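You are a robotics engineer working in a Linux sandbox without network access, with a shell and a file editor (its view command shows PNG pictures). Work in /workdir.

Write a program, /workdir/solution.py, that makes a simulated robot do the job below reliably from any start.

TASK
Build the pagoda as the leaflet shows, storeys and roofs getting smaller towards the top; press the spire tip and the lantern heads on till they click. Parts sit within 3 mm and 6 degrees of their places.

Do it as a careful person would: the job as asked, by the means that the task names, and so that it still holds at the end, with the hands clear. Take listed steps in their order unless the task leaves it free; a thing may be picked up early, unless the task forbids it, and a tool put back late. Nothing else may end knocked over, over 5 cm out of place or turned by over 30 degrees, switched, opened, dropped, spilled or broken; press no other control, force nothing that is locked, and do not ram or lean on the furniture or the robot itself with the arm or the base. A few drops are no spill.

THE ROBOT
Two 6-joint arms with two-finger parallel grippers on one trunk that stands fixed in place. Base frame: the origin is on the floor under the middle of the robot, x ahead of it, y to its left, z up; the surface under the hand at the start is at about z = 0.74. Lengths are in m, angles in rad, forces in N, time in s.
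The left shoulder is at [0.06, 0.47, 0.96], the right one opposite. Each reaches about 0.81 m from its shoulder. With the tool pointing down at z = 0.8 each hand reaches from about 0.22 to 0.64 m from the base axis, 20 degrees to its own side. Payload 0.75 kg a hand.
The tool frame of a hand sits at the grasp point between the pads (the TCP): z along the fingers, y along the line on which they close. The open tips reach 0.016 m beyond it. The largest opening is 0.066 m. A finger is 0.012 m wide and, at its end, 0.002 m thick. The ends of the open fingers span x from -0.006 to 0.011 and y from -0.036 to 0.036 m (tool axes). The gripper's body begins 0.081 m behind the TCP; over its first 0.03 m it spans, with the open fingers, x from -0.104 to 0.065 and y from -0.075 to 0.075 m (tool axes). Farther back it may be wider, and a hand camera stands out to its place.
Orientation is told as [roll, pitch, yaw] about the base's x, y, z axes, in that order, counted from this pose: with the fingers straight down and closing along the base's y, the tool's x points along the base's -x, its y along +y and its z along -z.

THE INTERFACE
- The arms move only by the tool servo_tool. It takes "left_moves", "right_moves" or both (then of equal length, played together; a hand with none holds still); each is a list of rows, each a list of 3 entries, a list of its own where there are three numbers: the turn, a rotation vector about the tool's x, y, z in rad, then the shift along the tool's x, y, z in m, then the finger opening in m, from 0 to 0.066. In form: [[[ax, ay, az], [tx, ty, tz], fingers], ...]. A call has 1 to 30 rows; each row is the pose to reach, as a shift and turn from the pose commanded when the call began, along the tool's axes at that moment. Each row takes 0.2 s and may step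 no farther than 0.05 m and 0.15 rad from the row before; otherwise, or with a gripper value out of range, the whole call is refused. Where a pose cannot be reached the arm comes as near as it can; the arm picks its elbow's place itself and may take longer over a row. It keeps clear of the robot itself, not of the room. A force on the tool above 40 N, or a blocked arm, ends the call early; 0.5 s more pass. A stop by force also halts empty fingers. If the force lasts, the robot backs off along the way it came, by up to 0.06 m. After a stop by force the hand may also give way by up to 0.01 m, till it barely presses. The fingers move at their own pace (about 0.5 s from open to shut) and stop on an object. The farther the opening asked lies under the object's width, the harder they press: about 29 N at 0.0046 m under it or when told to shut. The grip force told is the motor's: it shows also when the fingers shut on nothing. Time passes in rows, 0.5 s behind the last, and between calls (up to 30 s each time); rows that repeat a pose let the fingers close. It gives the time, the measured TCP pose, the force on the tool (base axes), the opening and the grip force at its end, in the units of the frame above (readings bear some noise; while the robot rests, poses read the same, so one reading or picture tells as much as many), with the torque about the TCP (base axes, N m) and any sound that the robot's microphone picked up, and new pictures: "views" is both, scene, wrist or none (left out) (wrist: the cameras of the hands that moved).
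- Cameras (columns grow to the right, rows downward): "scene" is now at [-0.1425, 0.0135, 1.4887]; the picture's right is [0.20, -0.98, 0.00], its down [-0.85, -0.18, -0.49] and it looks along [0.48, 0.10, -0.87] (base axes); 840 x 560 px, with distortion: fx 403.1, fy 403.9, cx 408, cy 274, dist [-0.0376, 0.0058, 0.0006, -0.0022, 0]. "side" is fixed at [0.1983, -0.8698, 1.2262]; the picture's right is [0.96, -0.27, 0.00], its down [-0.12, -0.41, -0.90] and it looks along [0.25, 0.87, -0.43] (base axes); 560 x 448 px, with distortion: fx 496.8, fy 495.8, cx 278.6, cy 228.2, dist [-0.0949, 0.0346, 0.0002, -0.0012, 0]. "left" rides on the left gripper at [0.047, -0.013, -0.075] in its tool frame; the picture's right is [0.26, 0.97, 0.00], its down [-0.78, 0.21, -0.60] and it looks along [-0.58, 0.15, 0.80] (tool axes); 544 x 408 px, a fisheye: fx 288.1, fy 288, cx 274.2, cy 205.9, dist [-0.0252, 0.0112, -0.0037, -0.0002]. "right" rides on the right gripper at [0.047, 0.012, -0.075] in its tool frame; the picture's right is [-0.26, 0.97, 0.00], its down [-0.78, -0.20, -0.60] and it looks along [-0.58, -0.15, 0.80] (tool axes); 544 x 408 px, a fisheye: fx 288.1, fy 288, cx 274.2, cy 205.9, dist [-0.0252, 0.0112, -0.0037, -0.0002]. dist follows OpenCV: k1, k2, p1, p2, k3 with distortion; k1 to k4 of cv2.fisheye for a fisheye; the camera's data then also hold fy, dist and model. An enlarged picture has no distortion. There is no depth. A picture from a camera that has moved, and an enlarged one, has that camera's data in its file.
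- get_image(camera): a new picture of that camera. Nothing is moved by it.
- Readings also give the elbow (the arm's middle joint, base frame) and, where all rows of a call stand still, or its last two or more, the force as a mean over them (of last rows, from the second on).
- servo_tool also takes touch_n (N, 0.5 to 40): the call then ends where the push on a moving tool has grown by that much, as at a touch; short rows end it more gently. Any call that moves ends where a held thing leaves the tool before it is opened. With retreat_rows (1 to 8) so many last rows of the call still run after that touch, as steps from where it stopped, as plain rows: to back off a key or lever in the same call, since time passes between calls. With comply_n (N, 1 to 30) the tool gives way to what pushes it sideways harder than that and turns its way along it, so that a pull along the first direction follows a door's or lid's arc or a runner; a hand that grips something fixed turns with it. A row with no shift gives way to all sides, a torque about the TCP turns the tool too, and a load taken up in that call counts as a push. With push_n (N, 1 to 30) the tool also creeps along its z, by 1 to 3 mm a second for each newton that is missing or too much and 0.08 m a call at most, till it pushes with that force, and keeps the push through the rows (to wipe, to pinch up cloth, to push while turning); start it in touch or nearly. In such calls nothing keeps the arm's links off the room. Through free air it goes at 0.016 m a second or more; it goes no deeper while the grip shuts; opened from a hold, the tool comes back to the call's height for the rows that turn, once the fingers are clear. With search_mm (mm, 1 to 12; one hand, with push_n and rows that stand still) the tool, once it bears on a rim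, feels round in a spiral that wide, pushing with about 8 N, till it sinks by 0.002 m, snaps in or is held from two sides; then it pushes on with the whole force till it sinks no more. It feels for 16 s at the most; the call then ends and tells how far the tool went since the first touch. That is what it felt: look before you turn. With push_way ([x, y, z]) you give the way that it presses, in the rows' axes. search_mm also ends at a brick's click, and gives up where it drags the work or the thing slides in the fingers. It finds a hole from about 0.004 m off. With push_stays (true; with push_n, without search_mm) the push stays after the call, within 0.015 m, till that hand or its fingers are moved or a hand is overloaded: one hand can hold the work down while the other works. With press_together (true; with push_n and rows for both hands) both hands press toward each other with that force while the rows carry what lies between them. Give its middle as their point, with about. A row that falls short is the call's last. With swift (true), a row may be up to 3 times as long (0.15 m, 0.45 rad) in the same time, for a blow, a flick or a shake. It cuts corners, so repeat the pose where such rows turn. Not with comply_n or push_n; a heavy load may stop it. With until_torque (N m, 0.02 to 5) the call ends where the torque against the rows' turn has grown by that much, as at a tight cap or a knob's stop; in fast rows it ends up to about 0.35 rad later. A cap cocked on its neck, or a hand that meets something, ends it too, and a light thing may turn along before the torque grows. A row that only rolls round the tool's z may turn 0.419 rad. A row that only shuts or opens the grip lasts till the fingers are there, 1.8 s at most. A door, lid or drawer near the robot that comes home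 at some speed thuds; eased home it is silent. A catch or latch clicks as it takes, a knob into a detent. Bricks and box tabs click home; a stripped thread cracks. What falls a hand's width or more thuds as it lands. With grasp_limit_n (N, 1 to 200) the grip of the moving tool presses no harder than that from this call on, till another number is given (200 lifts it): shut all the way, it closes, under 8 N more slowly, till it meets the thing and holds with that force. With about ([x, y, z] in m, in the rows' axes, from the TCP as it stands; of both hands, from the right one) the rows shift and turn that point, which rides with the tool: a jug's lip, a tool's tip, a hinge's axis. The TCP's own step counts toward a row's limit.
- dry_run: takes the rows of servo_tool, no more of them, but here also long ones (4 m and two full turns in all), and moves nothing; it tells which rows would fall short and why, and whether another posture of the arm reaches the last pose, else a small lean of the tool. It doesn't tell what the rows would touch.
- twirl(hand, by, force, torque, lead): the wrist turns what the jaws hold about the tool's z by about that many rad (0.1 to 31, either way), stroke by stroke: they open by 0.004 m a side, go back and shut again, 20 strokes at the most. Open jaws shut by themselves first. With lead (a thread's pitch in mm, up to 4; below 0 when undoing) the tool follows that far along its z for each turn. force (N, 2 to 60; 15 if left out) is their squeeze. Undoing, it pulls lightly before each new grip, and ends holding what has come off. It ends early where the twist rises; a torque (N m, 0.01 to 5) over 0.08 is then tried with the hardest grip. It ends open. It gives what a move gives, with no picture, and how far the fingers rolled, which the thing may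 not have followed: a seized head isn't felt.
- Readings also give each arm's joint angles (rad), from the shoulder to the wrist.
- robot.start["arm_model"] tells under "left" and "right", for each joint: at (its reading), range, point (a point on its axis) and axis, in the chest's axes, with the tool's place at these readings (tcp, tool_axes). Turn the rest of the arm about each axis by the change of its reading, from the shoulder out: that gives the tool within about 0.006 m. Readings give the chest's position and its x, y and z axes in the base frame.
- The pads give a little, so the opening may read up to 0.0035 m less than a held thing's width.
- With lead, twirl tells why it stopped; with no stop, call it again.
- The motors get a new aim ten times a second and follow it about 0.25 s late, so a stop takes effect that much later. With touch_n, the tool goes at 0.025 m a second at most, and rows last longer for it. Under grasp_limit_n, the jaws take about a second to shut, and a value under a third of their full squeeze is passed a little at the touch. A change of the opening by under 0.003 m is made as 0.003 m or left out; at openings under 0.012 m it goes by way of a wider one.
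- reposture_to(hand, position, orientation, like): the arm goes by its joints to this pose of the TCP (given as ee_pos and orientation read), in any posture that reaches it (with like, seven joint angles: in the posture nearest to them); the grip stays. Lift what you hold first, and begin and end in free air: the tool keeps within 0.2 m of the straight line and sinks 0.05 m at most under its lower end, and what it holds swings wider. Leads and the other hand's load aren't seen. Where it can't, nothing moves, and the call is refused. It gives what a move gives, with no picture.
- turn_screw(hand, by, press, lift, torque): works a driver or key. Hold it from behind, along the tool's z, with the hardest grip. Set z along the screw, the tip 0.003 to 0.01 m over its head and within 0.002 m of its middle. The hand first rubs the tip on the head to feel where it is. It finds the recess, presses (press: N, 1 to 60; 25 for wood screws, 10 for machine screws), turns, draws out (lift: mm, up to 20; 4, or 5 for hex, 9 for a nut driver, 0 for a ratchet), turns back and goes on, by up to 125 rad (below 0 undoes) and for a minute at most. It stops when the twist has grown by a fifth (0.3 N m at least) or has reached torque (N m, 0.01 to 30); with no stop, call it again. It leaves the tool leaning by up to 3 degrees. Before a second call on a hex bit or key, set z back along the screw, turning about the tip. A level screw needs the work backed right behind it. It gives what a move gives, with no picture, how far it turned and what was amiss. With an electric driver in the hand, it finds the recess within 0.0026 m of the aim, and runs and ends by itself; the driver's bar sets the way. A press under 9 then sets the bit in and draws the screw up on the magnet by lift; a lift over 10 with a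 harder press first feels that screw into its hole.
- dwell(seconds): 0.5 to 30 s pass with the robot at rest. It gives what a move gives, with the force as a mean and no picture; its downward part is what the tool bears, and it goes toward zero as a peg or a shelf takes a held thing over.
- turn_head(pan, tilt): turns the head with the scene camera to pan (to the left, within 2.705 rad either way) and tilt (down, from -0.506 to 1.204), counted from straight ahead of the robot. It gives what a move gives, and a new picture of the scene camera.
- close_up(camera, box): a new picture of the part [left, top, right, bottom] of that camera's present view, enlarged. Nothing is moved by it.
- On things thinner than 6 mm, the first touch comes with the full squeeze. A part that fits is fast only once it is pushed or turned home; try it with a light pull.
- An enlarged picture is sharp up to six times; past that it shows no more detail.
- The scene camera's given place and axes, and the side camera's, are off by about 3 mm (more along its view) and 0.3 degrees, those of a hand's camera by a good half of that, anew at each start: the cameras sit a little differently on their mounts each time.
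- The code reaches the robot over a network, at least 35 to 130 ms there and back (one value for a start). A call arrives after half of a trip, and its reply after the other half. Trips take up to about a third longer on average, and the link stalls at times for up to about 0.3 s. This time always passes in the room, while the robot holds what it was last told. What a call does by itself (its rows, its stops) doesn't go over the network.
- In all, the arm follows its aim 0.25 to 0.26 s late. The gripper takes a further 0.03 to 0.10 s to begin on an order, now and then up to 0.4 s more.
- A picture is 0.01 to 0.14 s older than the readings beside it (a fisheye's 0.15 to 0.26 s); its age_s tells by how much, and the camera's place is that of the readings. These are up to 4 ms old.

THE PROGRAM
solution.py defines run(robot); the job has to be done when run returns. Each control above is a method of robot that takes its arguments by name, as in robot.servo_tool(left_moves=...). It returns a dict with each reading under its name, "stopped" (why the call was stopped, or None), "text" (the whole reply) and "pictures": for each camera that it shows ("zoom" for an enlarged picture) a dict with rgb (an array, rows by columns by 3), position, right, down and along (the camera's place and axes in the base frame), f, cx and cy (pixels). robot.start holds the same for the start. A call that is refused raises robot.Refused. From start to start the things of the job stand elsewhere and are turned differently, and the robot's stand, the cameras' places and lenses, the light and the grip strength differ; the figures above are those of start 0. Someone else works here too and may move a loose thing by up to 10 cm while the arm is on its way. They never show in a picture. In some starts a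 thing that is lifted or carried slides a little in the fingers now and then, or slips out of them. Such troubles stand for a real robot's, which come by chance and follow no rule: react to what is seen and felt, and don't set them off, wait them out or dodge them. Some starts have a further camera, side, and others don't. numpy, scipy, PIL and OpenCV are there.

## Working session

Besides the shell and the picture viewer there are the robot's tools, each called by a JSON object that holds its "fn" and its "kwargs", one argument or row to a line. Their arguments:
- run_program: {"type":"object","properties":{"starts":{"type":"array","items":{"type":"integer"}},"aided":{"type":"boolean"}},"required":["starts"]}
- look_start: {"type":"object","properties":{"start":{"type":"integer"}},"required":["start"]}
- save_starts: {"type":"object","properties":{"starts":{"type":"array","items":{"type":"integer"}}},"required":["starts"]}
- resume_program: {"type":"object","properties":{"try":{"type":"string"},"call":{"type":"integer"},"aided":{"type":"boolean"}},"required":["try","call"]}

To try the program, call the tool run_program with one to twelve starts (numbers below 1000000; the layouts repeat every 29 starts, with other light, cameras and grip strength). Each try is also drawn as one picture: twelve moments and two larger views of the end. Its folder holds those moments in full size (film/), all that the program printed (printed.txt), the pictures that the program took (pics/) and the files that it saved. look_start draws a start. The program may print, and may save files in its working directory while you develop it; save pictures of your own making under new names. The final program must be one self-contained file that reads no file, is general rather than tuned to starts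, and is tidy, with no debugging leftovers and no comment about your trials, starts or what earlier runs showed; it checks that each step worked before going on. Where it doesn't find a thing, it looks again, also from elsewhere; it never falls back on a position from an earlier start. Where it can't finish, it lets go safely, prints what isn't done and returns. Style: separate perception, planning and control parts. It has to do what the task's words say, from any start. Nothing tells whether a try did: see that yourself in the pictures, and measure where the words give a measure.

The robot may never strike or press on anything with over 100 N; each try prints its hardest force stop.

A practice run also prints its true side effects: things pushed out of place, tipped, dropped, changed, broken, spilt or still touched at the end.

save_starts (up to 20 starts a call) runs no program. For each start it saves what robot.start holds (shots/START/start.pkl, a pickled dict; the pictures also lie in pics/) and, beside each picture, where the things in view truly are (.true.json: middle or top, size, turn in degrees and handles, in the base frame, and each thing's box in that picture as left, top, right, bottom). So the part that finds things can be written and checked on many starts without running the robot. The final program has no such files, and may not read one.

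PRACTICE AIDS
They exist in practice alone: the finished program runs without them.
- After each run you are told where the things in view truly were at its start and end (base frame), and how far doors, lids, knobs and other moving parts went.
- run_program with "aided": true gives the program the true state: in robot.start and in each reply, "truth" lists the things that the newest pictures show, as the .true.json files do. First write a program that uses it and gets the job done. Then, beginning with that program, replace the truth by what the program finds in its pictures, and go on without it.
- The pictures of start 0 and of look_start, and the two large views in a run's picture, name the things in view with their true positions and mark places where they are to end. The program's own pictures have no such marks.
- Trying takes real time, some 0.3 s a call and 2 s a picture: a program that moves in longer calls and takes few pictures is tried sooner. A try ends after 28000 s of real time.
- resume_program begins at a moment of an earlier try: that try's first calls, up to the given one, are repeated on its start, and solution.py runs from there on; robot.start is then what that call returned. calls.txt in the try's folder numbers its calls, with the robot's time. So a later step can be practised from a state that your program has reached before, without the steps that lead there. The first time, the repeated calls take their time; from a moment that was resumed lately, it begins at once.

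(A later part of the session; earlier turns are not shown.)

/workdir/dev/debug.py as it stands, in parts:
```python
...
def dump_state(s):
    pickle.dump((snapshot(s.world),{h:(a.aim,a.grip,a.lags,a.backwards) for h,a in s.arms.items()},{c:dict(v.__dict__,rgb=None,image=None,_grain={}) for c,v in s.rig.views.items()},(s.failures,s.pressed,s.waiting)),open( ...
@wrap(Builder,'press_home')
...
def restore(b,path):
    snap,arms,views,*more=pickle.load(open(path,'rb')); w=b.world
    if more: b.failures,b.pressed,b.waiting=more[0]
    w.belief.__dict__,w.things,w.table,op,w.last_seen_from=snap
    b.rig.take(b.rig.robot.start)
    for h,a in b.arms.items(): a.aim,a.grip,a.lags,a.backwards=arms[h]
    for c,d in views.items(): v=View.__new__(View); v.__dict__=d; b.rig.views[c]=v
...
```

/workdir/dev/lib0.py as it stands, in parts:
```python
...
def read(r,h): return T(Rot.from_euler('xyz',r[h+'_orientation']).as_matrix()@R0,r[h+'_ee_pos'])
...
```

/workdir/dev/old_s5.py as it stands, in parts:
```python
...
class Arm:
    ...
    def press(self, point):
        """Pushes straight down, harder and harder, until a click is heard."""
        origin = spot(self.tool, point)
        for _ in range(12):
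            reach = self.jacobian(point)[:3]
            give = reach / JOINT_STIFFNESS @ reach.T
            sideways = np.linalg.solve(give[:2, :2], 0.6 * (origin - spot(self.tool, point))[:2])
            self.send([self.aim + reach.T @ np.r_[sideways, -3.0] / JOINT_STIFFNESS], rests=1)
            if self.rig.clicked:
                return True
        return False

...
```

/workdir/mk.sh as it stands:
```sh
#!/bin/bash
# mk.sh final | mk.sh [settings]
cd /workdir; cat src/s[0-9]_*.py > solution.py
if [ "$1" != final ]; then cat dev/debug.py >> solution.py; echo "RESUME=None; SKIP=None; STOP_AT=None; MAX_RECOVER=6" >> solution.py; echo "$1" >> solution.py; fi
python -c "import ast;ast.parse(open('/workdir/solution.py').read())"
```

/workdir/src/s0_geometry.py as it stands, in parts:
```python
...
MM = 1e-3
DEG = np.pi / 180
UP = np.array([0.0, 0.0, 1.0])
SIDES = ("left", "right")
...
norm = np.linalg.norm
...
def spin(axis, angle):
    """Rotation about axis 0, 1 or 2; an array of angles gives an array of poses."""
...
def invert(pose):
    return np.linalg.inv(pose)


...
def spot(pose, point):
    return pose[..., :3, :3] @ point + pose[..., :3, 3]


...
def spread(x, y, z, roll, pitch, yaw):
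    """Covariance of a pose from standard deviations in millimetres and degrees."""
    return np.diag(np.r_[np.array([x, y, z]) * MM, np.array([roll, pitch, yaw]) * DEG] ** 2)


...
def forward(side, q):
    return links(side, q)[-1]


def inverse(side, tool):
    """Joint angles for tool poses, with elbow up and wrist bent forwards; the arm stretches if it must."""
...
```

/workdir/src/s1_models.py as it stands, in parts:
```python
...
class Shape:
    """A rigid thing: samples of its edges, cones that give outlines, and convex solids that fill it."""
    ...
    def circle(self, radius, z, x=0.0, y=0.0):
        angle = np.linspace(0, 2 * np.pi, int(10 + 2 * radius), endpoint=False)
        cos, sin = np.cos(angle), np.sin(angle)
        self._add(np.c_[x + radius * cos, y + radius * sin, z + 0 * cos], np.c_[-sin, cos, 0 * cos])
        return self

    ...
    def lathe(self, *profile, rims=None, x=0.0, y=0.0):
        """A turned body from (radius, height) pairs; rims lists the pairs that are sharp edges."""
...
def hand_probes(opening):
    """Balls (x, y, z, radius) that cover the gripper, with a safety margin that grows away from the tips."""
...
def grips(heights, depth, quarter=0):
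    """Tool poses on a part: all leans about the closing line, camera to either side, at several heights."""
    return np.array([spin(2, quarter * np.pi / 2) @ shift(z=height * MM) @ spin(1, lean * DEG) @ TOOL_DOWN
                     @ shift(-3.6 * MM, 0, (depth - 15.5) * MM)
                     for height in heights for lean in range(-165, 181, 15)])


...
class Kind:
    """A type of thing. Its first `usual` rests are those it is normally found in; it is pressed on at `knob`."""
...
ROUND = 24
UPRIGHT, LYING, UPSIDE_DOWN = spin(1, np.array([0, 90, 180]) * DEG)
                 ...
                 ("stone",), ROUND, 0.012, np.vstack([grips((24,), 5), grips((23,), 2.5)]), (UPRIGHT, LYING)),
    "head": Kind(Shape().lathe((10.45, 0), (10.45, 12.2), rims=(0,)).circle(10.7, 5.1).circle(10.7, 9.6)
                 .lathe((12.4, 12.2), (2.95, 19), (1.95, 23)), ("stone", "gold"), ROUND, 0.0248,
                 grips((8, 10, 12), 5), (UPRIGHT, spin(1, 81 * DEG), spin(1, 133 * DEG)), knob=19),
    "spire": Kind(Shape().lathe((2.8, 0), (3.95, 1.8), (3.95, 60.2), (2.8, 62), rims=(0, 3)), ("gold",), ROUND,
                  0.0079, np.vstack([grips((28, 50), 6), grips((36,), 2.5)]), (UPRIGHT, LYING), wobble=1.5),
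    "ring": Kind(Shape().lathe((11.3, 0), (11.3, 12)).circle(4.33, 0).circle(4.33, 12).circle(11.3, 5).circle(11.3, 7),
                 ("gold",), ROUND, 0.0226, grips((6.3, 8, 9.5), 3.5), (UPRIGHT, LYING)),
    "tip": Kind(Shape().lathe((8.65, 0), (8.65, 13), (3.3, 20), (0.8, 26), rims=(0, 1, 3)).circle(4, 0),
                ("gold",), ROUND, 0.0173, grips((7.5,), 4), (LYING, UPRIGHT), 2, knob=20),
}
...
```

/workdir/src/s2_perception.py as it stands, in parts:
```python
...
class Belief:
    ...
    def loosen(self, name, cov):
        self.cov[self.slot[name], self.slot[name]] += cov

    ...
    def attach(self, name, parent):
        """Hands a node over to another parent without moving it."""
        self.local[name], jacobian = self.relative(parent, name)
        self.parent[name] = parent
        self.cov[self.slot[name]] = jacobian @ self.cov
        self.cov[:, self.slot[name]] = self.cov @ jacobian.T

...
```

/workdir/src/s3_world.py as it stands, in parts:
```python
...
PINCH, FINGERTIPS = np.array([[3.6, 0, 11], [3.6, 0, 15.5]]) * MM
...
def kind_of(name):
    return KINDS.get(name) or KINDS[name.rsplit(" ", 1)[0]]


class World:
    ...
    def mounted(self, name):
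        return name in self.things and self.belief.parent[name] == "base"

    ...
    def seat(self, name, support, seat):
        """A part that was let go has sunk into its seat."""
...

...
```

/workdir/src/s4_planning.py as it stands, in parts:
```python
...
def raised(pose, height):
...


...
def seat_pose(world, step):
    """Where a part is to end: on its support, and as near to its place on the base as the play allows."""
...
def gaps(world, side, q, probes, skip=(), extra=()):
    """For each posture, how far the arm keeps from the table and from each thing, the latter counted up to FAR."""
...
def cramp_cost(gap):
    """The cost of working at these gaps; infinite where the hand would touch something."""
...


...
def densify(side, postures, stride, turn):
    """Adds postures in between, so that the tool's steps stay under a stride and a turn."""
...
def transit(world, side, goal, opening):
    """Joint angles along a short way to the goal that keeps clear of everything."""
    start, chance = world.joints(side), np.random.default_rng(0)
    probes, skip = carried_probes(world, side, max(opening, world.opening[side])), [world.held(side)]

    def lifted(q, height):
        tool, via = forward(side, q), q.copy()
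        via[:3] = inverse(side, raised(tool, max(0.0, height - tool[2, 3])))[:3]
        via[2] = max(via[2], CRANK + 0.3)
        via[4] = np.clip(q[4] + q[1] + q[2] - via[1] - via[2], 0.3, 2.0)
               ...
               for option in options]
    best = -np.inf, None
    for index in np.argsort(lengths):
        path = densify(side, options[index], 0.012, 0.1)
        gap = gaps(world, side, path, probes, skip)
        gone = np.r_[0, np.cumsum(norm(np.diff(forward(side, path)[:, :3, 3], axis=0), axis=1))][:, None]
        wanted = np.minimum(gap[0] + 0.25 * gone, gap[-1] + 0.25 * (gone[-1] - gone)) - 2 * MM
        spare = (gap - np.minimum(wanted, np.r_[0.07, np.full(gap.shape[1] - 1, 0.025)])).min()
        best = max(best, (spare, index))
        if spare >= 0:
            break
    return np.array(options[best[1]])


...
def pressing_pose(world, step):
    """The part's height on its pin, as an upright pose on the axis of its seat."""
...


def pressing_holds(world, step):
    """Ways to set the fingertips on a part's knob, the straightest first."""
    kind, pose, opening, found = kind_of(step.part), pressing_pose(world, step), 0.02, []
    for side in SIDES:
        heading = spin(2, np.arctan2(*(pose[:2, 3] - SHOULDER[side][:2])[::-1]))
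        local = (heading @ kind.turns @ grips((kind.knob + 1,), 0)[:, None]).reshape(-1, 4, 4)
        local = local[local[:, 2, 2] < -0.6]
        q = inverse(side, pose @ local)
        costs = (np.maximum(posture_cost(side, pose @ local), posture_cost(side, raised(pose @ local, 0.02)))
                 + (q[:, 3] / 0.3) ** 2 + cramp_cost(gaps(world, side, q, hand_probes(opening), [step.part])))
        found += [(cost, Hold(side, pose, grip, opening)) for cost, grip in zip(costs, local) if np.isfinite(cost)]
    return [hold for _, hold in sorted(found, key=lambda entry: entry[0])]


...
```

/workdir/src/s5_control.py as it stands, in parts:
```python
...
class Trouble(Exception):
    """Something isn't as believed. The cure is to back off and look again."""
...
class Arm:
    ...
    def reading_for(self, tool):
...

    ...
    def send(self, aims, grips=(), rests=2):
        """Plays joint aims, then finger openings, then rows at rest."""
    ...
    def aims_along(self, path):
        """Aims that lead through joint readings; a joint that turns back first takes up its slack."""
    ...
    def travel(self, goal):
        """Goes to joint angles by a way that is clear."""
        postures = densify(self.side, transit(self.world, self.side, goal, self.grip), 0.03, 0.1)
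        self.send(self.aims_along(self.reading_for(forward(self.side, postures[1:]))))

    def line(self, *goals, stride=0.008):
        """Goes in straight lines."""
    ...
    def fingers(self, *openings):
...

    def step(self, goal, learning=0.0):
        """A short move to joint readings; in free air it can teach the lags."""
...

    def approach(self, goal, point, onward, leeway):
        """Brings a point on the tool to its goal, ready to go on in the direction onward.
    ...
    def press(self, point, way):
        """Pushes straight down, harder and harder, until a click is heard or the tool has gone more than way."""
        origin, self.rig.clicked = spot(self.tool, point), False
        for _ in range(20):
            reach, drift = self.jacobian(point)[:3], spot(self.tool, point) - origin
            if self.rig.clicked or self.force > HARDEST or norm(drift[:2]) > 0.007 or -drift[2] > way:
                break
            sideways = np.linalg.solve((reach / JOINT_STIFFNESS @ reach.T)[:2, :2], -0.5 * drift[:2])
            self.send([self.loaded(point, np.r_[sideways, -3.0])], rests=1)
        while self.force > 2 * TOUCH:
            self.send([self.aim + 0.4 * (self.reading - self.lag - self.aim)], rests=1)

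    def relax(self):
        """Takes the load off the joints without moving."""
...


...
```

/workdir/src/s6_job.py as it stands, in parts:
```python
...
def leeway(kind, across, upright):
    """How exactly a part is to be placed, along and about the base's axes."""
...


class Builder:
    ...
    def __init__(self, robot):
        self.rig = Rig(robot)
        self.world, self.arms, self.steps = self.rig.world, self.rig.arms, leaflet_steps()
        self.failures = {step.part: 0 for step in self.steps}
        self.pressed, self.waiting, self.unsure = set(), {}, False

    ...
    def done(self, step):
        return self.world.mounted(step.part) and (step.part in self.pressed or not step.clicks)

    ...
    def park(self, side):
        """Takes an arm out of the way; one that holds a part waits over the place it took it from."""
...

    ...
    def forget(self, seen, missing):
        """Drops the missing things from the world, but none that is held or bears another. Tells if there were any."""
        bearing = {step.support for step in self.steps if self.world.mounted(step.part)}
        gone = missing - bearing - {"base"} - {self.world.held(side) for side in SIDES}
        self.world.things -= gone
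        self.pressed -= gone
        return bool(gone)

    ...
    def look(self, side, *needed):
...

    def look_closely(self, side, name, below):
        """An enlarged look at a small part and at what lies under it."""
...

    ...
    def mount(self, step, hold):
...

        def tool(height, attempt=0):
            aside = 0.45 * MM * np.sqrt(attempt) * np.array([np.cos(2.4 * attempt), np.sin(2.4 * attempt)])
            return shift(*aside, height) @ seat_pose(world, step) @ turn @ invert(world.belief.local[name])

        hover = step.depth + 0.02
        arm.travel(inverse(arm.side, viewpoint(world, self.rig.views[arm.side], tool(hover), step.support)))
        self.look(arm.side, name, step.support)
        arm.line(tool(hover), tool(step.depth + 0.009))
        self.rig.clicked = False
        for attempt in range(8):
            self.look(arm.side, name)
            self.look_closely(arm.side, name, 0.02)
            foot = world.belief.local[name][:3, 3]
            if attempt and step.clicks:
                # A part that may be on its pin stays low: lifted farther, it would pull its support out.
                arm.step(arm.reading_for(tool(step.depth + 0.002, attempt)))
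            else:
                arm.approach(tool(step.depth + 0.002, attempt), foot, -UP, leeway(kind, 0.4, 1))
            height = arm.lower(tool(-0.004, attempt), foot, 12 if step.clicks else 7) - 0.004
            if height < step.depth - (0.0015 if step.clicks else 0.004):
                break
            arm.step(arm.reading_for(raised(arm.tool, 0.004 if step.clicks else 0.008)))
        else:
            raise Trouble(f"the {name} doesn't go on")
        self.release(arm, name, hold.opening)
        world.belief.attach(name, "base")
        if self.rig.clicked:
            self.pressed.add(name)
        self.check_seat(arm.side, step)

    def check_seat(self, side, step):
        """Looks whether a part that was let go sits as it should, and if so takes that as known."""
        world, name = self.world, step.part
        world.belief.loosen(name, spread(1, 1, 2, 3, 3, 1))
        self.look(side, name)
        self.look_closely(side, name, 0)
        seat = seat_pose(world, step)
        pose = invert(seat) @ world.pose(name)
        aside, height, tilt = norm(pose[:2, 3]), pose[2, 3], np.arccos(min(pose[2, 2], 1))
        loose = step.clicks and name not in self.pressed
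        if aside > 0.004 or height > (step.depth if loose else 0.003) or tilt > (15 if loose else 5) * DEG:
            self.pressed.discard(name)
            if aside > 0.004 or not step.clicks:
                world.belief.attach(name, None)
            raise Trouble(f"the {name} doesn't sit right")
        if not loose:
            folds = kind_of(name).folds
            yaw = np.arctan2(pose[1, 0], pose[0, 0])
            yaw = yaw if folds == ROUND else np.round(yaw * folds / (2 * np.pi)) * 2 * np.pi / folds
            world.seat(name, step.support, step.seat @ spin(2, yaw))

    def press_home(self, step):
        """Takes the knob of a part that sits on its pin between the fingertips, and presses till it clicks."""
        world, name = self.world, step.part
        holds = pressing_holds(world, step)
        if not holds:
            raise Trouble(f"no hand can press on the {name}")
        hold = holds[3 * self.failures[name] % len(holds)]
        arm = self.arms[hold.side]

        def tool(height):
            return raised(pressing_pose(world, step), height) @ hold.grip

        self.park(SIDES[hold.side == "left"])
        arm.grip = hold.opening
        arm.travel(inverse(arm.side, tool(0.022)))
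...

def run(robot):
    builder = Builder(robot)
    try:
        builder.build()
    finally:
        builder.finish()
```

```bash
cd /workdir; python - <<'E'
import re
def sub(f,a,b):
    s=open(f).read(); assert s.count(a)==1,(f,a,s.count(a)); open(f,'w').write(s.replace(a,b))
sub('src/s1_models.py','''    "head": Kind(Shape().lathe((10.45, 0), (10.45, 12.2), rims=(0,)).circle(10.7, 5.1).circle(10.7, 9.6)
                 .lathe((12.4, 12.2), (2.95, 19), (1.95, 23)), ("stone", "gold"), ROUND, 0.0248,
                 grips((8, 10, 12), 5), (UPRIGHT, spin(1, 81 * DEG), spin(1, 133 * DEG)), knob=19),''',
'''    "head": Kind(Shape().lathe((10.5, 0), (10.5, 10.7), rims=(0,)).circle(10.77, 4.9).circle(10.77, 9)
                 .lathe((12.7, 10.7), (12.7, 11.9), (2.9, 19), (2, 23)), ("stone", "gold"), ROUND, 0.025,
                 grips((8, 10, 12), 5), (UPRIGHT, spin(1, 78 * DEG), spin(1, 134 * DEG)), knob=19),''')
sub('src/s1_models.py','''Shape().lathe((11.3, 0), (11.3, 12)).circle(4.33, 0).circle(4.33, 12).circle(11.3, 5).circle(11.3, 7),
                 ("gold",), ROUND, 0.0226''','''Shape().lathe((11.4, 0), (11.4, 12)).circle(4.4, 0).circle(4.4, 12).circle(11.4, 5).circle(11.4, 7),
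                 ("gold",), ROUND, 0.0228''')
sub('src/s1_models.py','''lathe((8.65, 0), (8.65, 13), (3.3, 20), (0.8, 26), rims=(0, 1, 3)).circle(4, 0),
                ("gold",), ROUND, 0.0173''','''lathe((8.9, 0), (8.9, 13.3), (3.4, 20.5), (0.8, 26.7), rims=(0, 1, 3)).circle(4, 0),
                ("gold",), ROUND, 0.0178''')
sub('src/s1_models.py','(LYING, UPRIGHT), 2, knob=20)','(LYING, UPRIGHT), 2, knob=20.5)')
# transit
sub('src/s4_planning.py','''    """Joint angles along a short way to the goal that keeps clear of everything."""''','''    """Joint angles along a short way to the goal that keeps clear of everything; None if there is no such way."""''')
sub('src/s4_planning.py','''        best = max(best, (spare, index))
        if spare >= 0:
            break
    return np.array(options[best[1]])''','''        if spare > best[0] and (gap > np.minimum(np.minimum(gap[0], gap[-1]) - 2 * MM, 2 * MM)).all():
            best = spare, np.array(options[index])
        if spare >= 0:
            break
    return best[1]''')
sub('src/s5_control.py','''        postures = densify(self.side, transit(self.world, self.side, goal, self.grip), 0.03, 0.1)
        self.send(self.aims_along(self.reading_for(forward(self.side, postures[1:]))))''','''        way = transit(self.world, self.side, goal, self.grip)
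        if way is None:
            raise Trouble(f"the {self.side} arm has no clear way")
        self.send(self.aims_along(self.reading_for(forward(self.side, densify(self.side, way, 0.03, 0.1)[1:]))))''')
# pressing
sub('src/s4_planning.py','''    """Ways to set the fingertips on a part's knob, the straightest first."""
    kind, pose, opening, found = kind_of(step.part), pressing_pose(world, step), 0.02, []
''','''    """Ways to set the fingertips on a part's knob. The best press straight, and close along the way it leans."""
    kind, pose, opening, found = kind_of(step.part), pressing_pose(world, step), 0.02, []
    aside = spot(invert(pose) @ world.pose(step.part), kind.knob * MM * UP) * [1, 1, 0]
''')
sub('src/s4_planning.py','''                 + (q[:, 3] / 0.3) ** 2 + cramp_cost(gaps(world, side, q, hand_probes(opening), [step.part])))''',
'''                 + (q[:, 3] / 0.3) ** 2 + (norm(np.cross(local[:, :3, 1], aside), axis=1) / (2 * MM)) ** 2
                 + cramp_cost(gaps(world, side, q, hand_probes(opening), [step.part])))''')
s=open('src/s6_job.py').read()
s=s.replace('self.pressed, self.waiting, self.unsure = set(), {}, False','self.clicked, self.checked, self.waiting, self.unsure = set(), set(), {}, False')
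s=s.replace('''        return self.world.mounted(step.part) and (step.part in self.pressed or not step.clicks)''','''        return self.world.mounted(step.part) and step.part in self.checked''')
s=s.replace('''        self.pressed -= gone
''','''        self.clicked -= gone
        self.checked -= gone
''')
a=s.index('        world.belief.attach(name, "base")\n        if self.rig.clicked:'); b=s.index('def run(robot)')
s=s[:a]+'''        world.belief.attach(name, "base")
        self.check_seat(arm.side, step)

    def check_seat(self, side, step):
        """Looks whether a part that was let go sits as it should, and if so takes that as known.

        A part that clicks may still be loose on its pin, or lean with it; it is then left for pressing.
        """
        world, name = self.world, step.part
        if self.rig.clicked:
            self.clicked.add(name)
        world.belief.loosen(name, spread(1, 1, 2, 3, 3, 1))
        self.look(side, name)
        self.look_closely(side, name, 0)
        pose = invert(seat_pose(world, step)) @ world.pose(name)
        aside, height, tilt = norm(pose[:2, 3]), pose[2, 3], np.arccos(min(pose[2, 2], 1))
        on_pin = step.clicks and (name in self.clicked or (aside < 0.005 and height < step.depth and tilt < 15 * DEG))
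        if aside < 0.0022 and height < 0.003 and tilt < 5 * DEG and (name in self.clicked or not step.clicks):
            folds = kind_of(name).folds
            yaw = np.arctan2(pose[1, 0], pose[0, 0])
            yaw = yaw if folds == ROUND else np.round(yaw * folds / (2 * np.pi)) * 2 * np.pi / folds
            world.seat(name, step.support, step.seat @ spin(2, yaw))
            self.checked.add(name)
        elif not on_pin:
            world.belief.attach(name, None)
            raise Trouble(f"the {name} doesn't sit right")

    def press_home(self, step):
        """Takes the knob of a part between the fingertips, which sets it straight, and presses till it clicks."""
        world, name = self.world, step.part
        holds = pressing_holds(world, step)
        if not holds:
            raise Trouble(f"no hand can press on the {name}")
        hold = holds[self.failures[name] // 2 % len(holds)]
        arm = self.arms[hold.side]

        def tool(height):
            return raised(pressing_pose(world, step), height) @ hold.grip

        self.park(SIDES[hold.side == "left"])
        arm.grip = hold.opening
        arm.travel(inverse(arm.side, tool(0.022)))
        self.look(arm.side, name)
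        self.look_closely(arm.side, name, 0.01)
        arm.line(tool(0.009))
        arm.approach(tool(0), FINGERTIPS, -UP, leeway(kind_of(name), 0.6, 1))
        arm.relax()
        arm.fingers(0.016, 0.011, 0.0065, 0.0065)
        self.rig.clicked = False
        if name not in self.clicked:
            arm.press(FINGERTIPS, step.depth + 0.005)
            arm.relax()
        arm.fingers(0.011, 0.015, hold.opening)
        arm.line(raised(arm.tool, 0.025), stride=0.006)
        if self.rig.clicked:
            world.belief.local[name] = invert(world.pose("base")) @ seat_pose(world, step)
        self.check_seat(arm.side, step)
        if name not in self.checked:
            raise Trouble(f"the {name} " + ("leans" if name in self.clicked else "didn't click"))


'''+s[b:]
s=s.replace('''        arm.line(tool(hover), tool(step.depth + 0.009))
        self.rig.clicked = False
''','''        arm.line(tool(hover), tool(step.depth + 0.009))
        self.rig.clicked = False
''')
open('src/s6_job.py','w').write(s)
sub('src/s5_control.py','''        origin, self.rig.clicked = spot(self.tool, point), False
''','''        origin = spot(self.tool, point)
''')
sub('dev/debug.py','(s.failures,s.pressed,s.waiting)','(s.failures,s.clicked,s.waiting,s.checked)')
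sub('dev/debug.py','b.failures,b.pressed,b.waiting=more[0]','b.failures,b.clicked,b.waiting,b.checked=more[0]')
E
grep -n "pressed" src/*; ./mk.sh "MAX_RECOVER=6"
```

```text
src/s1_models.py:229:    """A type of thing. Its first `usual` rests are those it is normally found in; it is pressed on at `knob`."""
```

{"fn": "run_program", "kwargs": {
  "starts": [24,1,3],
  "aided": true
}}

```text
start 24: the program ran to its end; ended at 874 s after 588 calls; force stops 0; side effects: none; picture: runs/020_start24/film.png
truly, at the start (base frame, m): pagoda base middle [0.405, 0.164, 0.76], turned -83.0 degrees; stone stairs middle [0.28, 0.0, 0.761], turned -90.0 degrees; first storey middle [0.5, -0.17, 0.758], turned -90.0 degrees; first roof middle [0.516, 0.334, 0.762], turned -176.0 degrees; second storey middle [0.425, 0.0, 0.758], turned -90.0 degrees; second roof middle [0.379, 0.358, 0.762], turned -92.0 degrees; third storey middle [0.425, -0.085, 0.758], turned -90.0 degrees; third roof middle [0.558, 0.5, 0.762], turned 9.0 degrees; fourth storey middle [0.491, -0.018, 0.758], turned 56.0 degrees; fourth roof middle [0.308, 0.51, 0.762], turned -92.0 degrees; fifth storey middle [0.599, -0.12, 0.752], turned -4.0 degrees; fifth roof middle [0.416, 0.592, 0.759], turned -119.0 degrees; spire middle [0.425, -0.175, 0.777], turned -90.0 degrees; spire ring middle [0.398, -0.258, 0.746], turned 136.0 degrees; spire ring middle [0.35, -0.055, 0.752], turned -90.0 degrees; spire ring middle [0.364, -0.106, 0.752], turned -5.0 degrees
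truly, at the end (base frame, m): pagoda base middle [0.406, 0.164, 0.76], turned -83.0 degrees; stone stairs middle [0.376, 0.16, 0.761], turned -83.0 degrees; first storey middle [0.43, 0.167, 0.784], turned -83.0 degrees; first roof middle [0.43, 0.166, 0.804], turned -173.0 degrees; second storey middle [0.431, 0.167, 0.821], turned 97.0 degrees; second roof middle [0.431, 0.167, 0.842], turned -173.0 degrees; third storey middle [0.431, 0.166, 0.859], turned -83.0 degrees; third roof middle [0.558, 0.5, 0.762], turned 9.0 degrees; fourth storey middle [0.491, -0.018, 0.758], turned 56.0 degrees; fourth roof middle [0.308, 0.51, 0.762], turned -92.0 degrees; fifth storey middle [0.599, -0.12, 0.752], turned -4.0 degrees; fifth roof middle [0.416, 0.592, 0.759], turned -119.0 degrees; spire middle [0.425, -0.175, 0.777], turned -90.0 degrees; spire ring middle [0.398, -0.258, 0.746], turned 136.0 degrees; spire ring middle [0.35, -0.055, 0.752], turned -90.0 degrees; spire ring middle [0.364, -0.106, 0.752], turned -5.0 degrees
Trouble: the head 1 leans.
Trouble: the head 1 leans.
Trouble: the head 1 leans.
Trouble: the head 1 leans.
Traceback (most recent call last):
  File "solution.py", line 2035, in run
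    b.build(); b.finish()
    ~~~~~~~^^
  File "solution.py", line 1605, in build
    self.attempt(self.recover)
    ~~~~~~~~~~~~^^^^^^^^^^^^^^
  File "solution.py", line 1609, in attempt
    action(*arguments)
    ~~~~~~^^^^^^^^^^^^
  File "solution.py", line 1914, in <lambda>
    old=getattr(cls,name); setattr(cls,name,lambda self,*a,**k:f(old,self,*a,**k))
                                                               ~^^^^^^^^^^^^^^^^^
  File "solution.py", line 2018, in _
    if RECOVERS[0]>MAX_RECOVER: raise SystemError('too many recoveries')
                                ^^^^^^^^^^^^^^^^^^^^^^^^^^^^^^^^^^^^^^^^
SystemError: too many recoveries

calls 588 looks 102 real 934s cpu 77s

start 1: the program ran to its end; ended at 444 s after 268 calls; force stops 0; side effects: none; picture: runs/020_start1/film.png
truly, at the start (base frame, m): pagoda base middle [0.421, 0.079, 0.76], turned 98.0 degrees; stone stairs middle [0.286, -0.109, 0.761], turned -36.0 degrees; first storey middle [0.599, -0.284, 0.752], turned -102.0 degrees; first roof middle [0.507, 0.262, 0.762], turned -90.0 degrees; second storey middle [0.425, -0.1, 0.758], turned -90.0 degrees; second roof middle [0.368, 0.258, 0.762], turned -90.0 degrees; third storey middle [0.536, -0.363, 0.752], turned 178.0 degrees; third roof middle [0.518, 0.397, 0.762], turned -3.0 degrees; fourth storey middle [0.635, -0.183, 0.752], turned 26.0 degrees; fourth roof middle [0.293, 0.408, 0.762], turned -90.0 degrees; fifth storey middle [0.5, -0.185, 0.758], turned -90.0 degrees; fifth roof middle [0.403, 0.408, 0.765], turned -90.0 degrees; spire middle [0.425, -0.275, 0.777], turned -90.0 degrees; spire ring middle [0.35, -0.1, 0.752], turned -90.0 degrees; spire ring middle [0.361, -0.146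, 0.752], turned -141.0 degrees; spire ring middle [0.491, -0.289, 0.752], turned -3.0 degrees
truly, at the end (base frame, m): pagoda base middle [0.42, 0.078, 0.76], turned 97.0 degrees; stone stairs middle [0.451, 0.081, 0.761], turned 97.0 degrees; first storey middle [0.599, -0.284, 0.752], turned -102.0 degrees; first roof middle [0.507, 0.262, 0.762], turned -90.0 degrees; second storey middle [0.425, -0.1, 0.758], turned -90.0 degrees; second roof middle [0.368, 0.258, 0.762], turned -90.0 degrees; third storey middle [0.536, -0.363, 0.752], turned 178.0 degrees; third roof middle [0.518, 0.397, 0.762], turned -3.0 degrees; fourth storey middle [0.635, -0.183, 0.752], turned 26.0 degrees; fourth roof middle [0.293, 0.408, 0.762], turned -90.0 degrees; fifth storey middle [0.5, -0.185, 0.758], turned -90.0 degrees; fifth roof middle [0.403, 0.408, 0.765], turned -90.0 degrees; spire middle [0.425, -0.275, 0.777], turned -90.0 degrees; spire ring middle [0.35, -0.1, 0.752], turned -90.0 degrees; spire ring middle [0.361, -0.146, 0.752], turned -141.0 degrees; spire ring middle [0.491, -0.289, 0.752], turned -3.0 degrees
Trouble: the stairs isn't where it was.
Trouble: the head 1 isn't where it was.
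Trouble: no grip brings the post 1 to its seat.
Trouble: no grip brings the post 1 to its seat.
Traceback (most recent call last):
  File "solution.py", line 2035, in run
    b.build(); b.finish()
    ~~~~~~~^^
  File "solution.py", line 1605, in build
    self.attempt(self.recover)
    ~~~~~~~~~~~~^^^^^^^^^^^^^^
  File "solution.py", line 1609, in attempt
    action(*arguments)
    ~~~~~~^^^^^^^^^^^^
  File "solution.py", line 1914, in <lambda>
    old=getattr(cls,name); setattr(cls,name,lambda self,*a,**k:f(old,self,*a,**k))
                                                               ~^^^^^^^^^^^^^^^^^
  File "solution.py", line 2018, in _
    if RECOVERS[0]>MAX_RECOVER: raise SystemError('too many recoveries')
                                ^^^^^^^^^^^^^^^^^^^^^^^^^^^^^^^^^^^^^^^^
SystemError: too many recoveries

calls 268 looks 49 real 507s cpu 84s

start 3: the program ran to its end; ended at 555 s after 380 calls; force stops 0; side effects: pagoda head0 is still touched; picture: runs/020_start3/film.png
truly, at the start (base frame, m): pagoda base middle [0.398, 0.116, 0.76], turned 10.0 degrees; stone stairs middle [0.362, -0.052, 0.761], turned 131.0 degrees; first storey middle [0.564, -0.206, 0.758], turned -90.0 degrees; first roof middle [0.557, 0.312, 0.762], turned -90.0 degrees; second storey middle [0.493, -0.059, 0.758], turned 80.0 degrees; second roof middle [0.35, 0.303, 0.762], turned 32.0 degrees; third storey middle [0.6, -0.303, 0.752], turned -114.0 degrees; third roof middle [0.567, 0.458, 0.762], turned -90.0 degrees; fourth storey middle [0.564, -0.036, 0.758], turned -90.0 degrees; fourth roof middle [0.351, 0.472, 0.762], turned 20.0 degrees; fifth storey middle [0.674, -0.116, 0.752], turned 144.0 degrees; fifth roof middle [0.453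, 0.458, 0.765], turned -90.0 degrees; spire middle [0.489, -0.211, 0.777], turned -90.0 degrees; spire ring middle [0.414, -0.036, 0.752], turned -90.0 degrees; spire ring middle [0.43, -0.111, 0.752], turned 43.0 degrees; spire ring middle [0.491, -0.132, 0.752], turned -165.0 degrees
truly, at the end (base frame, m): pagoda base middle [0.398, 0.116, 0.76], turned 10.0 degrees; stone stairs middle [0.404, 0.086, 0.761], turned 10.0 degrees; first storey middle [0.564, -0.206, 0.758], turned -90.0 degrees; first roof middle [0.557, 0.312, 0.762], turned -90.0 degrees; second storey middle [0.493, -0.059, 0.758], turned 80.0 degrees; second roof middle [0.35, 0.303, 0.762], turned 32.0 degrees; third storey middle [0.6, -0.303, 0.752], turned -114.0 degrees; third roof middle [0.567, 0.458, 0.762], turned -90.0 degrees; fourth storey middle [0.564, -0.036, 0.758], turned -90.0 degrees; fourth roof middle [0.351, 0.472, 0.762], turned 20.0 degrees; fifth storey middle [0.674, -0.116, 0.752], turned 144.0 degrees; fifth roof middle [0.453, 0.458, 0.765], turned -90.0 degrees; spire middle [0.489, -0.211, 0.777], turned -90.0 degrees; spire ring middle [0.414, -0.036, 0.752], turned -90.0 degrees; spire ring middle [0.43, -0.111, 0.752], turned 43.0 degrees; spire ring middle [0.491, -0.132, 0.752], turned -165.0 degrees
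Trouble: the left arm was stopped: stopped in row 4 (left hand): the held thing left the tool; the commanded pose is now the measured one.
Trouble: the left arm was stopped: stopped in row 2 (left hand): the held thing left the tool; the commanded pose is now the measured one.
Trouble: the left arm was stopped: stopped in row 2 (left hand): the held thing left the tool; the commanded pose is now the measured one.
Trouble: the left arm was stopped: stopped (left hand): the held thing left the tool; the commanded pose is now the measured one.
Trouble: the left arm was stopped: stopped in row 2 (left hand): the held thing left the tool; the commanded pose is now the measured one.
Trouble: the left arm was stopped: stopped (left hand): the held thing left the tool; the commanded pose is now the measured one.
Trouble: the left arm was stopped: stopped (left hand): the held thing left the tool; the commanded pose is now the measured one.
Traceback (most recent call last):
  File "solution.py", line 2035, in run
    b.build(); b.finish()
    ~~~~~~~^^
  File "solution.py", line 1605, in build
    self.attempt(self.recover)
    ~~~~~~~~~~~~^^^^^^^^^^^^^^
  File "solution.py", line 1609, in attempt
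    action(*arguments)
    ~~~~~~^^^^^^^^^^^^
  File "solution.py", line 1914, in <lambda>
    old=getattr(cls,name); setattr(cls,name,lambda self,*a,**k:f(old,self,*a,**k))
                                                               ~^^^^^^^^^^^^^^^^^
  File "solution.py", line 2018, in _
    if RECOVERS[0]>MAX_RECOVER: raise SystemError('too many recoveries')
                                ^^^^^^^^^^^^^^^^^^^^^^^^^^^^^^^^^^^^^^^^
SystemError: too many recoveries

calls 380 looks 50 real 636s cpu 53s
```

```bash
cd /workdir; ls -la --time-style=full-iso runs/020_start*/log.txt runs/020_start*/state*.pkl | awk '{print $7,$9}' | sort | sed -n '1,6p;$p'; grep -v "look[0-9]* " runs/020_start24/log.txt | cut -c1-330 | head -120
```

```text
08:38:02.381385322 runs/020_start3/state13.pkl
08:38:04.054101932 runs/020_start24/state13.pkl
08:38:10.803964860 runs/020_start1/state12.pkl
08:38:36.886457085 runs/020_start3/state25.pkl
08:38:40.179615799 runs/020_start24/state26.pkl
08:38:48.156877544 runs/020_start1/state26.pkl
08:52:43.916645308 runs/020_start24/log.txt
[  13    54] SURVEY missing [] 23s
[  13    54] PICK stairs left [285.  -4. 779.] lean0 o43 q[-1.13  0.82  1.25  0.    1.08 -1.14]
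[  22    83]   approach up [0.8 0.9 -3.3] [0.5 -1.3 2.5] n 3 tilt [-0.3 -0.3 -0.2]
[  25    87]   grasp w-1.0 [1.3 2.6 1.1 -0.8 0.5 -0.1]
[  26    90] MOUNT stairs left [378. 158. 778.] lean1 o43 q[-0.77  0.6   1.68 -0.01  0.86 -0.89]
[  37   106]   approach up [-0.5 0.5 -1.0] [-0.0 0.4 -0.4] n 6 tilt [0.2 0.0 -0.2]
[  41   111]   lower [0.0 -0.7 -9.8]2 [-0.2 -0.1 -5.4]2 [-0.2 0.1 -2.6]9 [-0.1 0.3 -2.3]10 tilt [0.0 0.2 0.2]
[  46   117]   seat stairs [-0.1 0.4 -2.0] tilt 0.4 truth err ('[1.2 -1.5 -1.4 -0.0]', 0)
[  46   118] PICK post 1 left [309. -77. 781.] lean15 o23 q[-1.08  0.99  0.92 -0.23  1.07 -2.16]
[  57   129]   approach up [2.0 -6.7 -1.7] [-0.5 -1.3 -1.2] [-1.2 0.3 1.0] [0.3 -3.2 -3.8] [0.6 -1.7 1.2] [0.7 -4.3 -3.0] [0.6 -1.0 1.2] n 7 tilt [-0.2 -0.2 0.0]
[  60   132]   grasp w-1.4 [-1.6 0.8 1.2 -0.2 -0.3 0.0]
[  61   135] MOUNT post 1 left [336. 209. 779.] lean14 o23 q[-0.77  0.57  1.76  0.04  1.06  0.12]
[  79   165]   approach up [-0.6 1.3 -0.5] [-0.5 0.1 0.1] [0.1 0.9 -0.5] [-0.7 -0.4 0.1] [-0.2 0.4 -0.1] n 12 tilt [0.2 0.1 -0.2]
[  83   169]   lower [0.2 0.3 -9.8]1 [0.3 0.2 -6.2]2 [0.5 -0.4 -3.5]7 [0.1 -0.2 -3.4]12 tilt [-0.3 -0.0 -0.2]
[  88   176]   seat post 1 [-0.3 -0.2 0.6] tilt 0.5 truth err None
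[  90   182] PICK post 2 right [ 414. -211.  778.] lean30 o23 q[0.41 0.67 1.65 0.6  1.04 0.96]
[  99   195]   approach up [-2.6 0.8 -3.7] [0.4 -0.2 1.0] n 4 tilt [0.3 -0.2 -0.1]
[ 102   199]   grasp w-1.2 [-0.9 -0.5 0.6 0.5 -0.2 0.0]
[ 103   203] MOUNT post 2 right [346.  83. 778.] lean30 o23 q[0.99 0.94 1.11 0.49 0.75 2.14]
[ 112   220]   approach up [2.1 0.9 0.2] [-0.3 0.1 -0.9] n 4 tilt [0.1 0.1 0.1]
[ 117   225]   lower [-0.5 0.2 -12.3]3 [-0.4 0.3 -7.7]3 [-0.3 0.7 -3.8]3 [-0.3 -0.8 -3.4]5 [-0.5 -1.2 -3.3]8 tilt [-0.3 -0.0 -0.2]
[ 122   232]   seat post 2 [0.0 0.3 0.5] tilt 0.5 truth err None
[ 125   241] PICK head 1 left [288. 361. 767.] lean15 o36 q[-0.36  0.33  2.31 -0.17  0.74 -0.31]
[ 135   253]   approach up [-2.0 0.4 -3.2] [1.4 0.1 0.3] [-1.1 0.2 -0.8] n 5 tilt [0.1 0.1 -0.4]
[ 138   256]   grasp w-2.0 [0.9 -0.2 0.6 -0.1 0.2 -0.1]
[ 139   259] MOUNT head 1 left [330. 211. 797.] lean15 o36 q[-0.84  0.5   1.82  0.17  1.04  0.5 ]
[ 148   278]   approach up [1.5 -0.2 -1.6] [0.1 0.0 0.0] n 4 tilt [-0.0 -0.0 -0.0]
[ 154   285]   lower [0.3 -0.2 -12.7]6 [-0.2 1.4 -12.7]8 [1.7 1.2 -9.3]7 [2.2 1.1 -8.2]8 [3.3 1.4 -7.9]11 [3.2 2.0 -7.8]14 tilt [0.3 -0.5 -0.4]
[ 159   293]   seat head 1 [-0.3 1.6 3.8] tilt 11.3 truth err None
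[ 159   293] PRESS head 1
[ 172   305]   approach up [-0.0 -0.9 -3.2] [0.7 -0.2 -0.1] [-0.0 0.9 -0.3] [0.2 0.9 0.2] [-0.6 -0.5 -0.5] n 9 tilt [0.2 0.0 0.1]
[ 182   321] REPLY None ['heard: snap']
[ 183   323]   press w6.5 [[-0.5 -0.4 -0.0 1 -1 1] [-0.6 -0.3 -0.0 0 0 1] [-0.5 -0.3 -0.5 2 -2 3] [-0.9 -0.3 -0.6 0 -1 5] [-0.8 1.0 -1.3 0 -1 7] [-0.7 0.8 -1.8 1 0 9] [-0.8 1.1 -2.7 2 -1 10] [-2.4 2.0 -5.2 0 -2 12] [-3.1 2.8 -5.0 -1 1 9]]
[ 188   330]   seat head 1 [0.3 2.2 -0.1] tilt 5.3 truth err None
[ 188   330] PRINT Trouble: the head 1 leans.
[ 188   330] RECOVER
[ 198   343] SURVEY missing [] 1s
[ 198   343] PRESS head 1
[ 208   355]   approach up [0.7 0.2 -2.3] [0.2 -1.2 0.4] [-0.1 0.7 -0.6] n 5 tilt [0.1 0.1 0.0]
[ 214   361]   seat head 1 [0.6 2.1 0.7] tilt 6.4 truth err None
[ 214   361] PRINT Trouble: the head 1 leans.
[ 214   361] RECOVER
[ 224   374] SURVEY missing [] 1s
[ 224   374] PRESS head 1
[ 234   386]   approach up [-0.3 0.5 -2.8] [0.1 -0.9 -0.1] [-0.1 0.1 -0.3] n 5 tilt [0.0 0.1 0.0]
[ 240   394]   seat head 1 [0.2 1.9 0.4] tilt 5.4 truth err None
[ 240   394] PRINT Trouble: the head 1 leans.
[ 240   394] RECOVER
[ 250   408] SURVEY missing [] 1s
[ 250   408] PRESS head 1
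[ 258   418]   approach up [-0.4 0.3 -3.5] [-0.4 0.4 0.1] n 3 tilt [0.1 0.2 0.2]
[ 264   424]   seat head 1 [0.2 2.0 0.1] tilt 5.5 truth err None
[ 264   424] PRINT Trouble: the head 1 leans.
[ 264   424] RECOVER
[ 274   434] SURVEY missing [] 1s
[ 274   434] PRESS head 1
[ 282   445]   approach up [0.2 0.4 -2.6] [0.5 -0.5 0.7] n 3 tilt [-0.0 -0.2 0.1]
[ 288   453]   seat head 1 [0.5 2.0 0.1] tilt 5.3 truth err None
[ 290   460] PICK head 2 right [ 323. -155.  765.] lean30 o36 q[ 1.03  0.78  1.48 -0.32  1.31 -0.51]
[ 298   473]   approach up [-1.0 -3.0 -3.5] [-0.9 0.6 1.2] n 3 tilt [0.1 0.0 0.2]
[ 301   476]   grasp w-1.7 [0.2 0.8 -0.6 0.0 0.4 -0.2]
[ 302   480] MOUNT head 2 right [346.  86. 797.] lean30 o36 q[0.99 0.91 1.11 0.49 0.77 2.15]
[ 312   506]   approach up [3.7 0.3 -0.6] [0.4 0.3 0.3] n 4 tilt [0.2 0.2 0.3]
[ 317   512]   lower [0.3 0.9 -11.6]3 [-1.1 -0.6 -11.0]6 [-1.4 -1.9 -10.8]6 [-1.4 -1.2 -9.6]8 [-1.4 0.3 -8.8]12 tilt [-0.0 0.4 -0.1]
[ 322   520]   seat head 2 [-0.9 -0.5 5.2] tilt 1.8 truth err None
[ 322   520] PRESS head 2
[ 335   543]   approach up [0.1 -0.3 -2.1] [0.9 -0.7 0.3] [0.0 -0.0 0.0] n 5 tilt [-0.1 -0.2 0.1]
[ 347   560] REPLY None ['heard: snap']
[ 349   564]   press w7.7 [[-0.2 -0.7 -0.0 1 -2 2] [0.0 0.0 -0.4 1 -2 2] [-0.4 -0.2 -0.4 2 -4 4] [-0.4 -0.3 -0.5 1 -2 6] [-1.1 0.5 -0.9 0 -1 10] [-0.2 -1.1 -1.3 2 -3 13] [-0.6 1.3 -2.4 -2 1 15] [-0.9 1.5 -2.9 -3 4 18] [-0.4 0.9 -3.1 1 0 19] [-0.7 2.0 -7.0 0 1 17] [-0.6 2.8 -6.9 -1 2 14] [-0.4 2.1 -7.0 2 -2 11]]
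[ 354   570]   seat head 2 [0.5 -0.9 -1.1] tilt 3.6 truth err None
[ 354   570] RECOVER
[ 364   582] SURVEY missing [] 1s
[ 364   583] PICK storey 1 right [ 501. -171.  769.] lean0 o66 q[ 0.6   0.87  1.19 -0.    1.08  0.6 ]
[ 372   595]   approach up [-0.8 0.1 -3.8] [2.9 1.3 3.4] n 3 tilt [0.3 -0.8 0.4]
[ 375   598]   grasp w-1.0 [-0.6 -0.4 0.3 0.1 -0.2 0.1]
[ 376   601] PUT_DOWN storey 1 right [289.  -6. 768.] lean0 o66 q[ 1.11  0.82  1.29 -0.    1.03  1.12]
[ 384   616]   lower [-0.6 -1.3 -13.3]1 [-1.0 -0.3 -9.9]2 [-2.0 0.5 -7.3]3 [-2.0 0.5 -7.3]5 [-2.0 0.4 -7.1]8 tilt [-0.0 0.3 -0.0]
[ 391   630] PICK storey 1 left [290.  -7. 768.] lean0 o66 q[-1.12  0.86  1.21 -0.    1.07 -1.13]
[ 400   645]   approach up [-0.5 -0.3 -2.6] [0.3 -0.4 0.8] n 3 tilt [-0.1 -0.0 0.0]
[ 404   649]   grasp w-1.0 [0.8 0.6 1.0 -0.1 -0.1 -0.0]
[ 405   651] MOUNT storey 1 left [432. 167. 792.] lean0 o66 q[-0.68  0.66  1.51 -0.    0.97 -0.8 ]
[ 415   668]   approach up [1.2 -1.0 -2.1] [-1.2 0.8 -1.2] [-0.4 0.5 -1.1] n 6 tilt [-0.2 0.1 0.1]
[ 418   671]   lower [-0.4 0.4 -13.2]2 [-0.5 0.4 -11.1]5 [-0.5 0.5 -11.1]8 tilt [-0.0 0.1 0.0]
[ 426   680]   approach up [-0.1 0.7 -3.3] [-0.4 -0.2 -0.3] [-0.1 -0.2 -0.1] n 6 tilt [0.1 0.0 -0.2]
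[ 430   685]   lower [-0.1 -0.3 -11.6]2 [0.6 0.1 -6.9]1 [0.4 0.5 -4.4]5 [0.3 0.5 -4.2]10 tilt [-0.1 -0.0 0.2]
[ 434   691]   seat storey 1 [-0.2 0.0 0.4] tilt 0.6 truth err ('[-1.4 -0.9 -1.3 -0.6]', 0)
[ 434   691] PICK roof 1 left [519. 332. 785.] lean1 o35 q[-0.29  0.66  1.53 -0.    0.94 -0.35]
[ 441   699]   approach up [-0.0 0.3 -3.1] [0.6 -0.0 0.7] n 3 tilt [0.4 -0.0 -0.4]
[ 444   702]   grasp w-0.7 [-0.6 -0.0 -0.8 0.2 0.2 -0.8]
[ 445   705] MOUNT roof 1 left [433. 167. 828.] lean0 o35 q[-0.68  0.6   1.48 -0.01  1.06 -0.79]
[ 454   720]   approach up [0.4 -0.4 -2.6] [0.4 -1.0 0.9] [-0.3 -0.3 -0.8] n 5 tilt [-0.1 -0.1 0.1]
[ 458   726]   lower [-0.5 -0.1 -10.8]3 [-0.2 -0.0 -6.5]2 [-0.1 0.0 -4.5]5 [-0.3 0.0 -4.3]8 tilt [0.1 -0.1 0.0]
[ 462   732]   seat roof 1 [0.3 -0.1 0.2] tilt 0.6 truth err ('[-1.4 -0.7 -1.0 -0.6]', 0)
[ 462   732] PICK storey 2 left [417.  -1. 767.] lean15 o62 q[-1.    0.99  0.97  0.25  1.05  2.03]
[ 470   745]   approach up [1.6 0.1 -1.6] [-0.4 0.2 -0.0] n 3 tilt [0.1 -0.0 0.2]
[ 473   748]   grasp w-1.1 [-0.4 0.7 -0.4 0.0 -0.3 -0.3]
[ 474   750] MOUNT storey 2 left [435. 167. 830.] lean15 o62 q[-0.61  0.73  1.26 -0.17  1.35 -0.67]
[ 483   771]   approach up [-0.1 -0.9 -2.9] [0.0 0.1 -0.0] n 4 tilt [0.0 0.1 0.1]
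[ 487   778]   lower [-0.0 -0.4 -12.0]2 [0.2 -0.3 -8.1]3 [-0.0 -0.5 -4.2]1 [-0.3 -0.2 -3.9]7 tilt [0.1 -0.1 0.2]
[ 491   784]   seat storey 2 [0.3 0.3 -0.7] tilt 0.3 truth err ('[-1.5 0.8 -0.9 0.3]', 0)
[ 491   784] PICK roof 2 left [381. 357. 785.] lean0 o35 q[-0.34  0.34  2.14 -0.01  0.66 -0.3 ]
[ 499   794]   approach up [-1.1 1.1 -4.1] [0.3 -0.1 -0.2] n 4 tilt [0.2 0.3 0.3]
[ 502   797]   grasp w-0.7 [-0.5 0.4 -0.1 -0.0 0.3 -0.6]
[ 503   799] MOUNT roof 2 left [430. 162. 866.] lean0 o35 q[-0.7   0.55  1.43  0.01  1.17  0.76]
[ 511   816]   approach up [1.3 -0.3 -1.0] [-0.1 -0.2 0.5] n 4 tilt [-0.3 0.0 0.1]
[ 515   823]   lower [1.3 1.2 -9.4]4 [0.4 0.9 -5.1]1 [-0.1 0.5 -3.0]8 [-0.5 0.7 -2.8]12 tilt [0.3 0.1 0.1]
[ 519   829]   seat roof 2 [0.0 0.2 -0.4] tilt 0.0 truth err ('[-1.7 -0.5 -1.9 -0.3]', 0)
[ 519   829] RECOVER
[ 529   841] SURVEY missing [] 1s
[ 529   842] PICK storey 3 right [426. -86. 768.] lean0 o57 q[0.81 0.86 1.2  0.   1.08 0.81]
[ 537   855]   approach up [-0.0 0.7 0.7] n 3 tilt [0.2 -0.2 0.1]
[ 540   857]   grasp w-1.1 [1.4 -0.4 2.1 0.1 0.4 0.1]
[ 541   860] PUT_DOWN storey 3 right [285.  -4. 766.] lean0 o57 q[ 1.12  0.82  1.28 -0.    1.04 -0.45]
[ 547   872]   lower [-1.2 1.2 -11.5]2 [-1.4 0.8 -7.9]2 [-1.6 0.4 -7.5]7 tilt [0.1 0.2 0.2]
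[ 554   885] PICK storey 3 left [290.  -7. 768.] lean0 o57 q[-1.12  0.86  1.21 -0.    1.07 -1.12]
[ 563   898]   approach up [-0.8 -0.6 -3.0] [0.2 0.0 0.6] n 3 tilt [0.3 -0.2 -0.4]
[ 566   901]   grasp w-1.1 [0.1 -1.5 -0.0 0.1 -0.0 0.0]
[ 567   903] MOUNT storey 3 left [429. 163. 869.] lean0 o57 q[-0.69  0.53  1.45 -0.    1.16  0.77]
[ 579   921]   approach up [-0.1 0.4 -3.8] [0.8 -0.5 1.1] [-0.9 0.9 -0.7] [-0.2 0.3 -0.3] n 7 tilt [-0.1 0.1 0.0]
[ 583   926]   lower [0.3 0.1 -12.7]2 [0.0 0.4 -8.1]2 [0.9 -0.1 -3.5]3 [0.1 0.1 -3.1]8 tilt [-0.1 -0.1 0.0]
```

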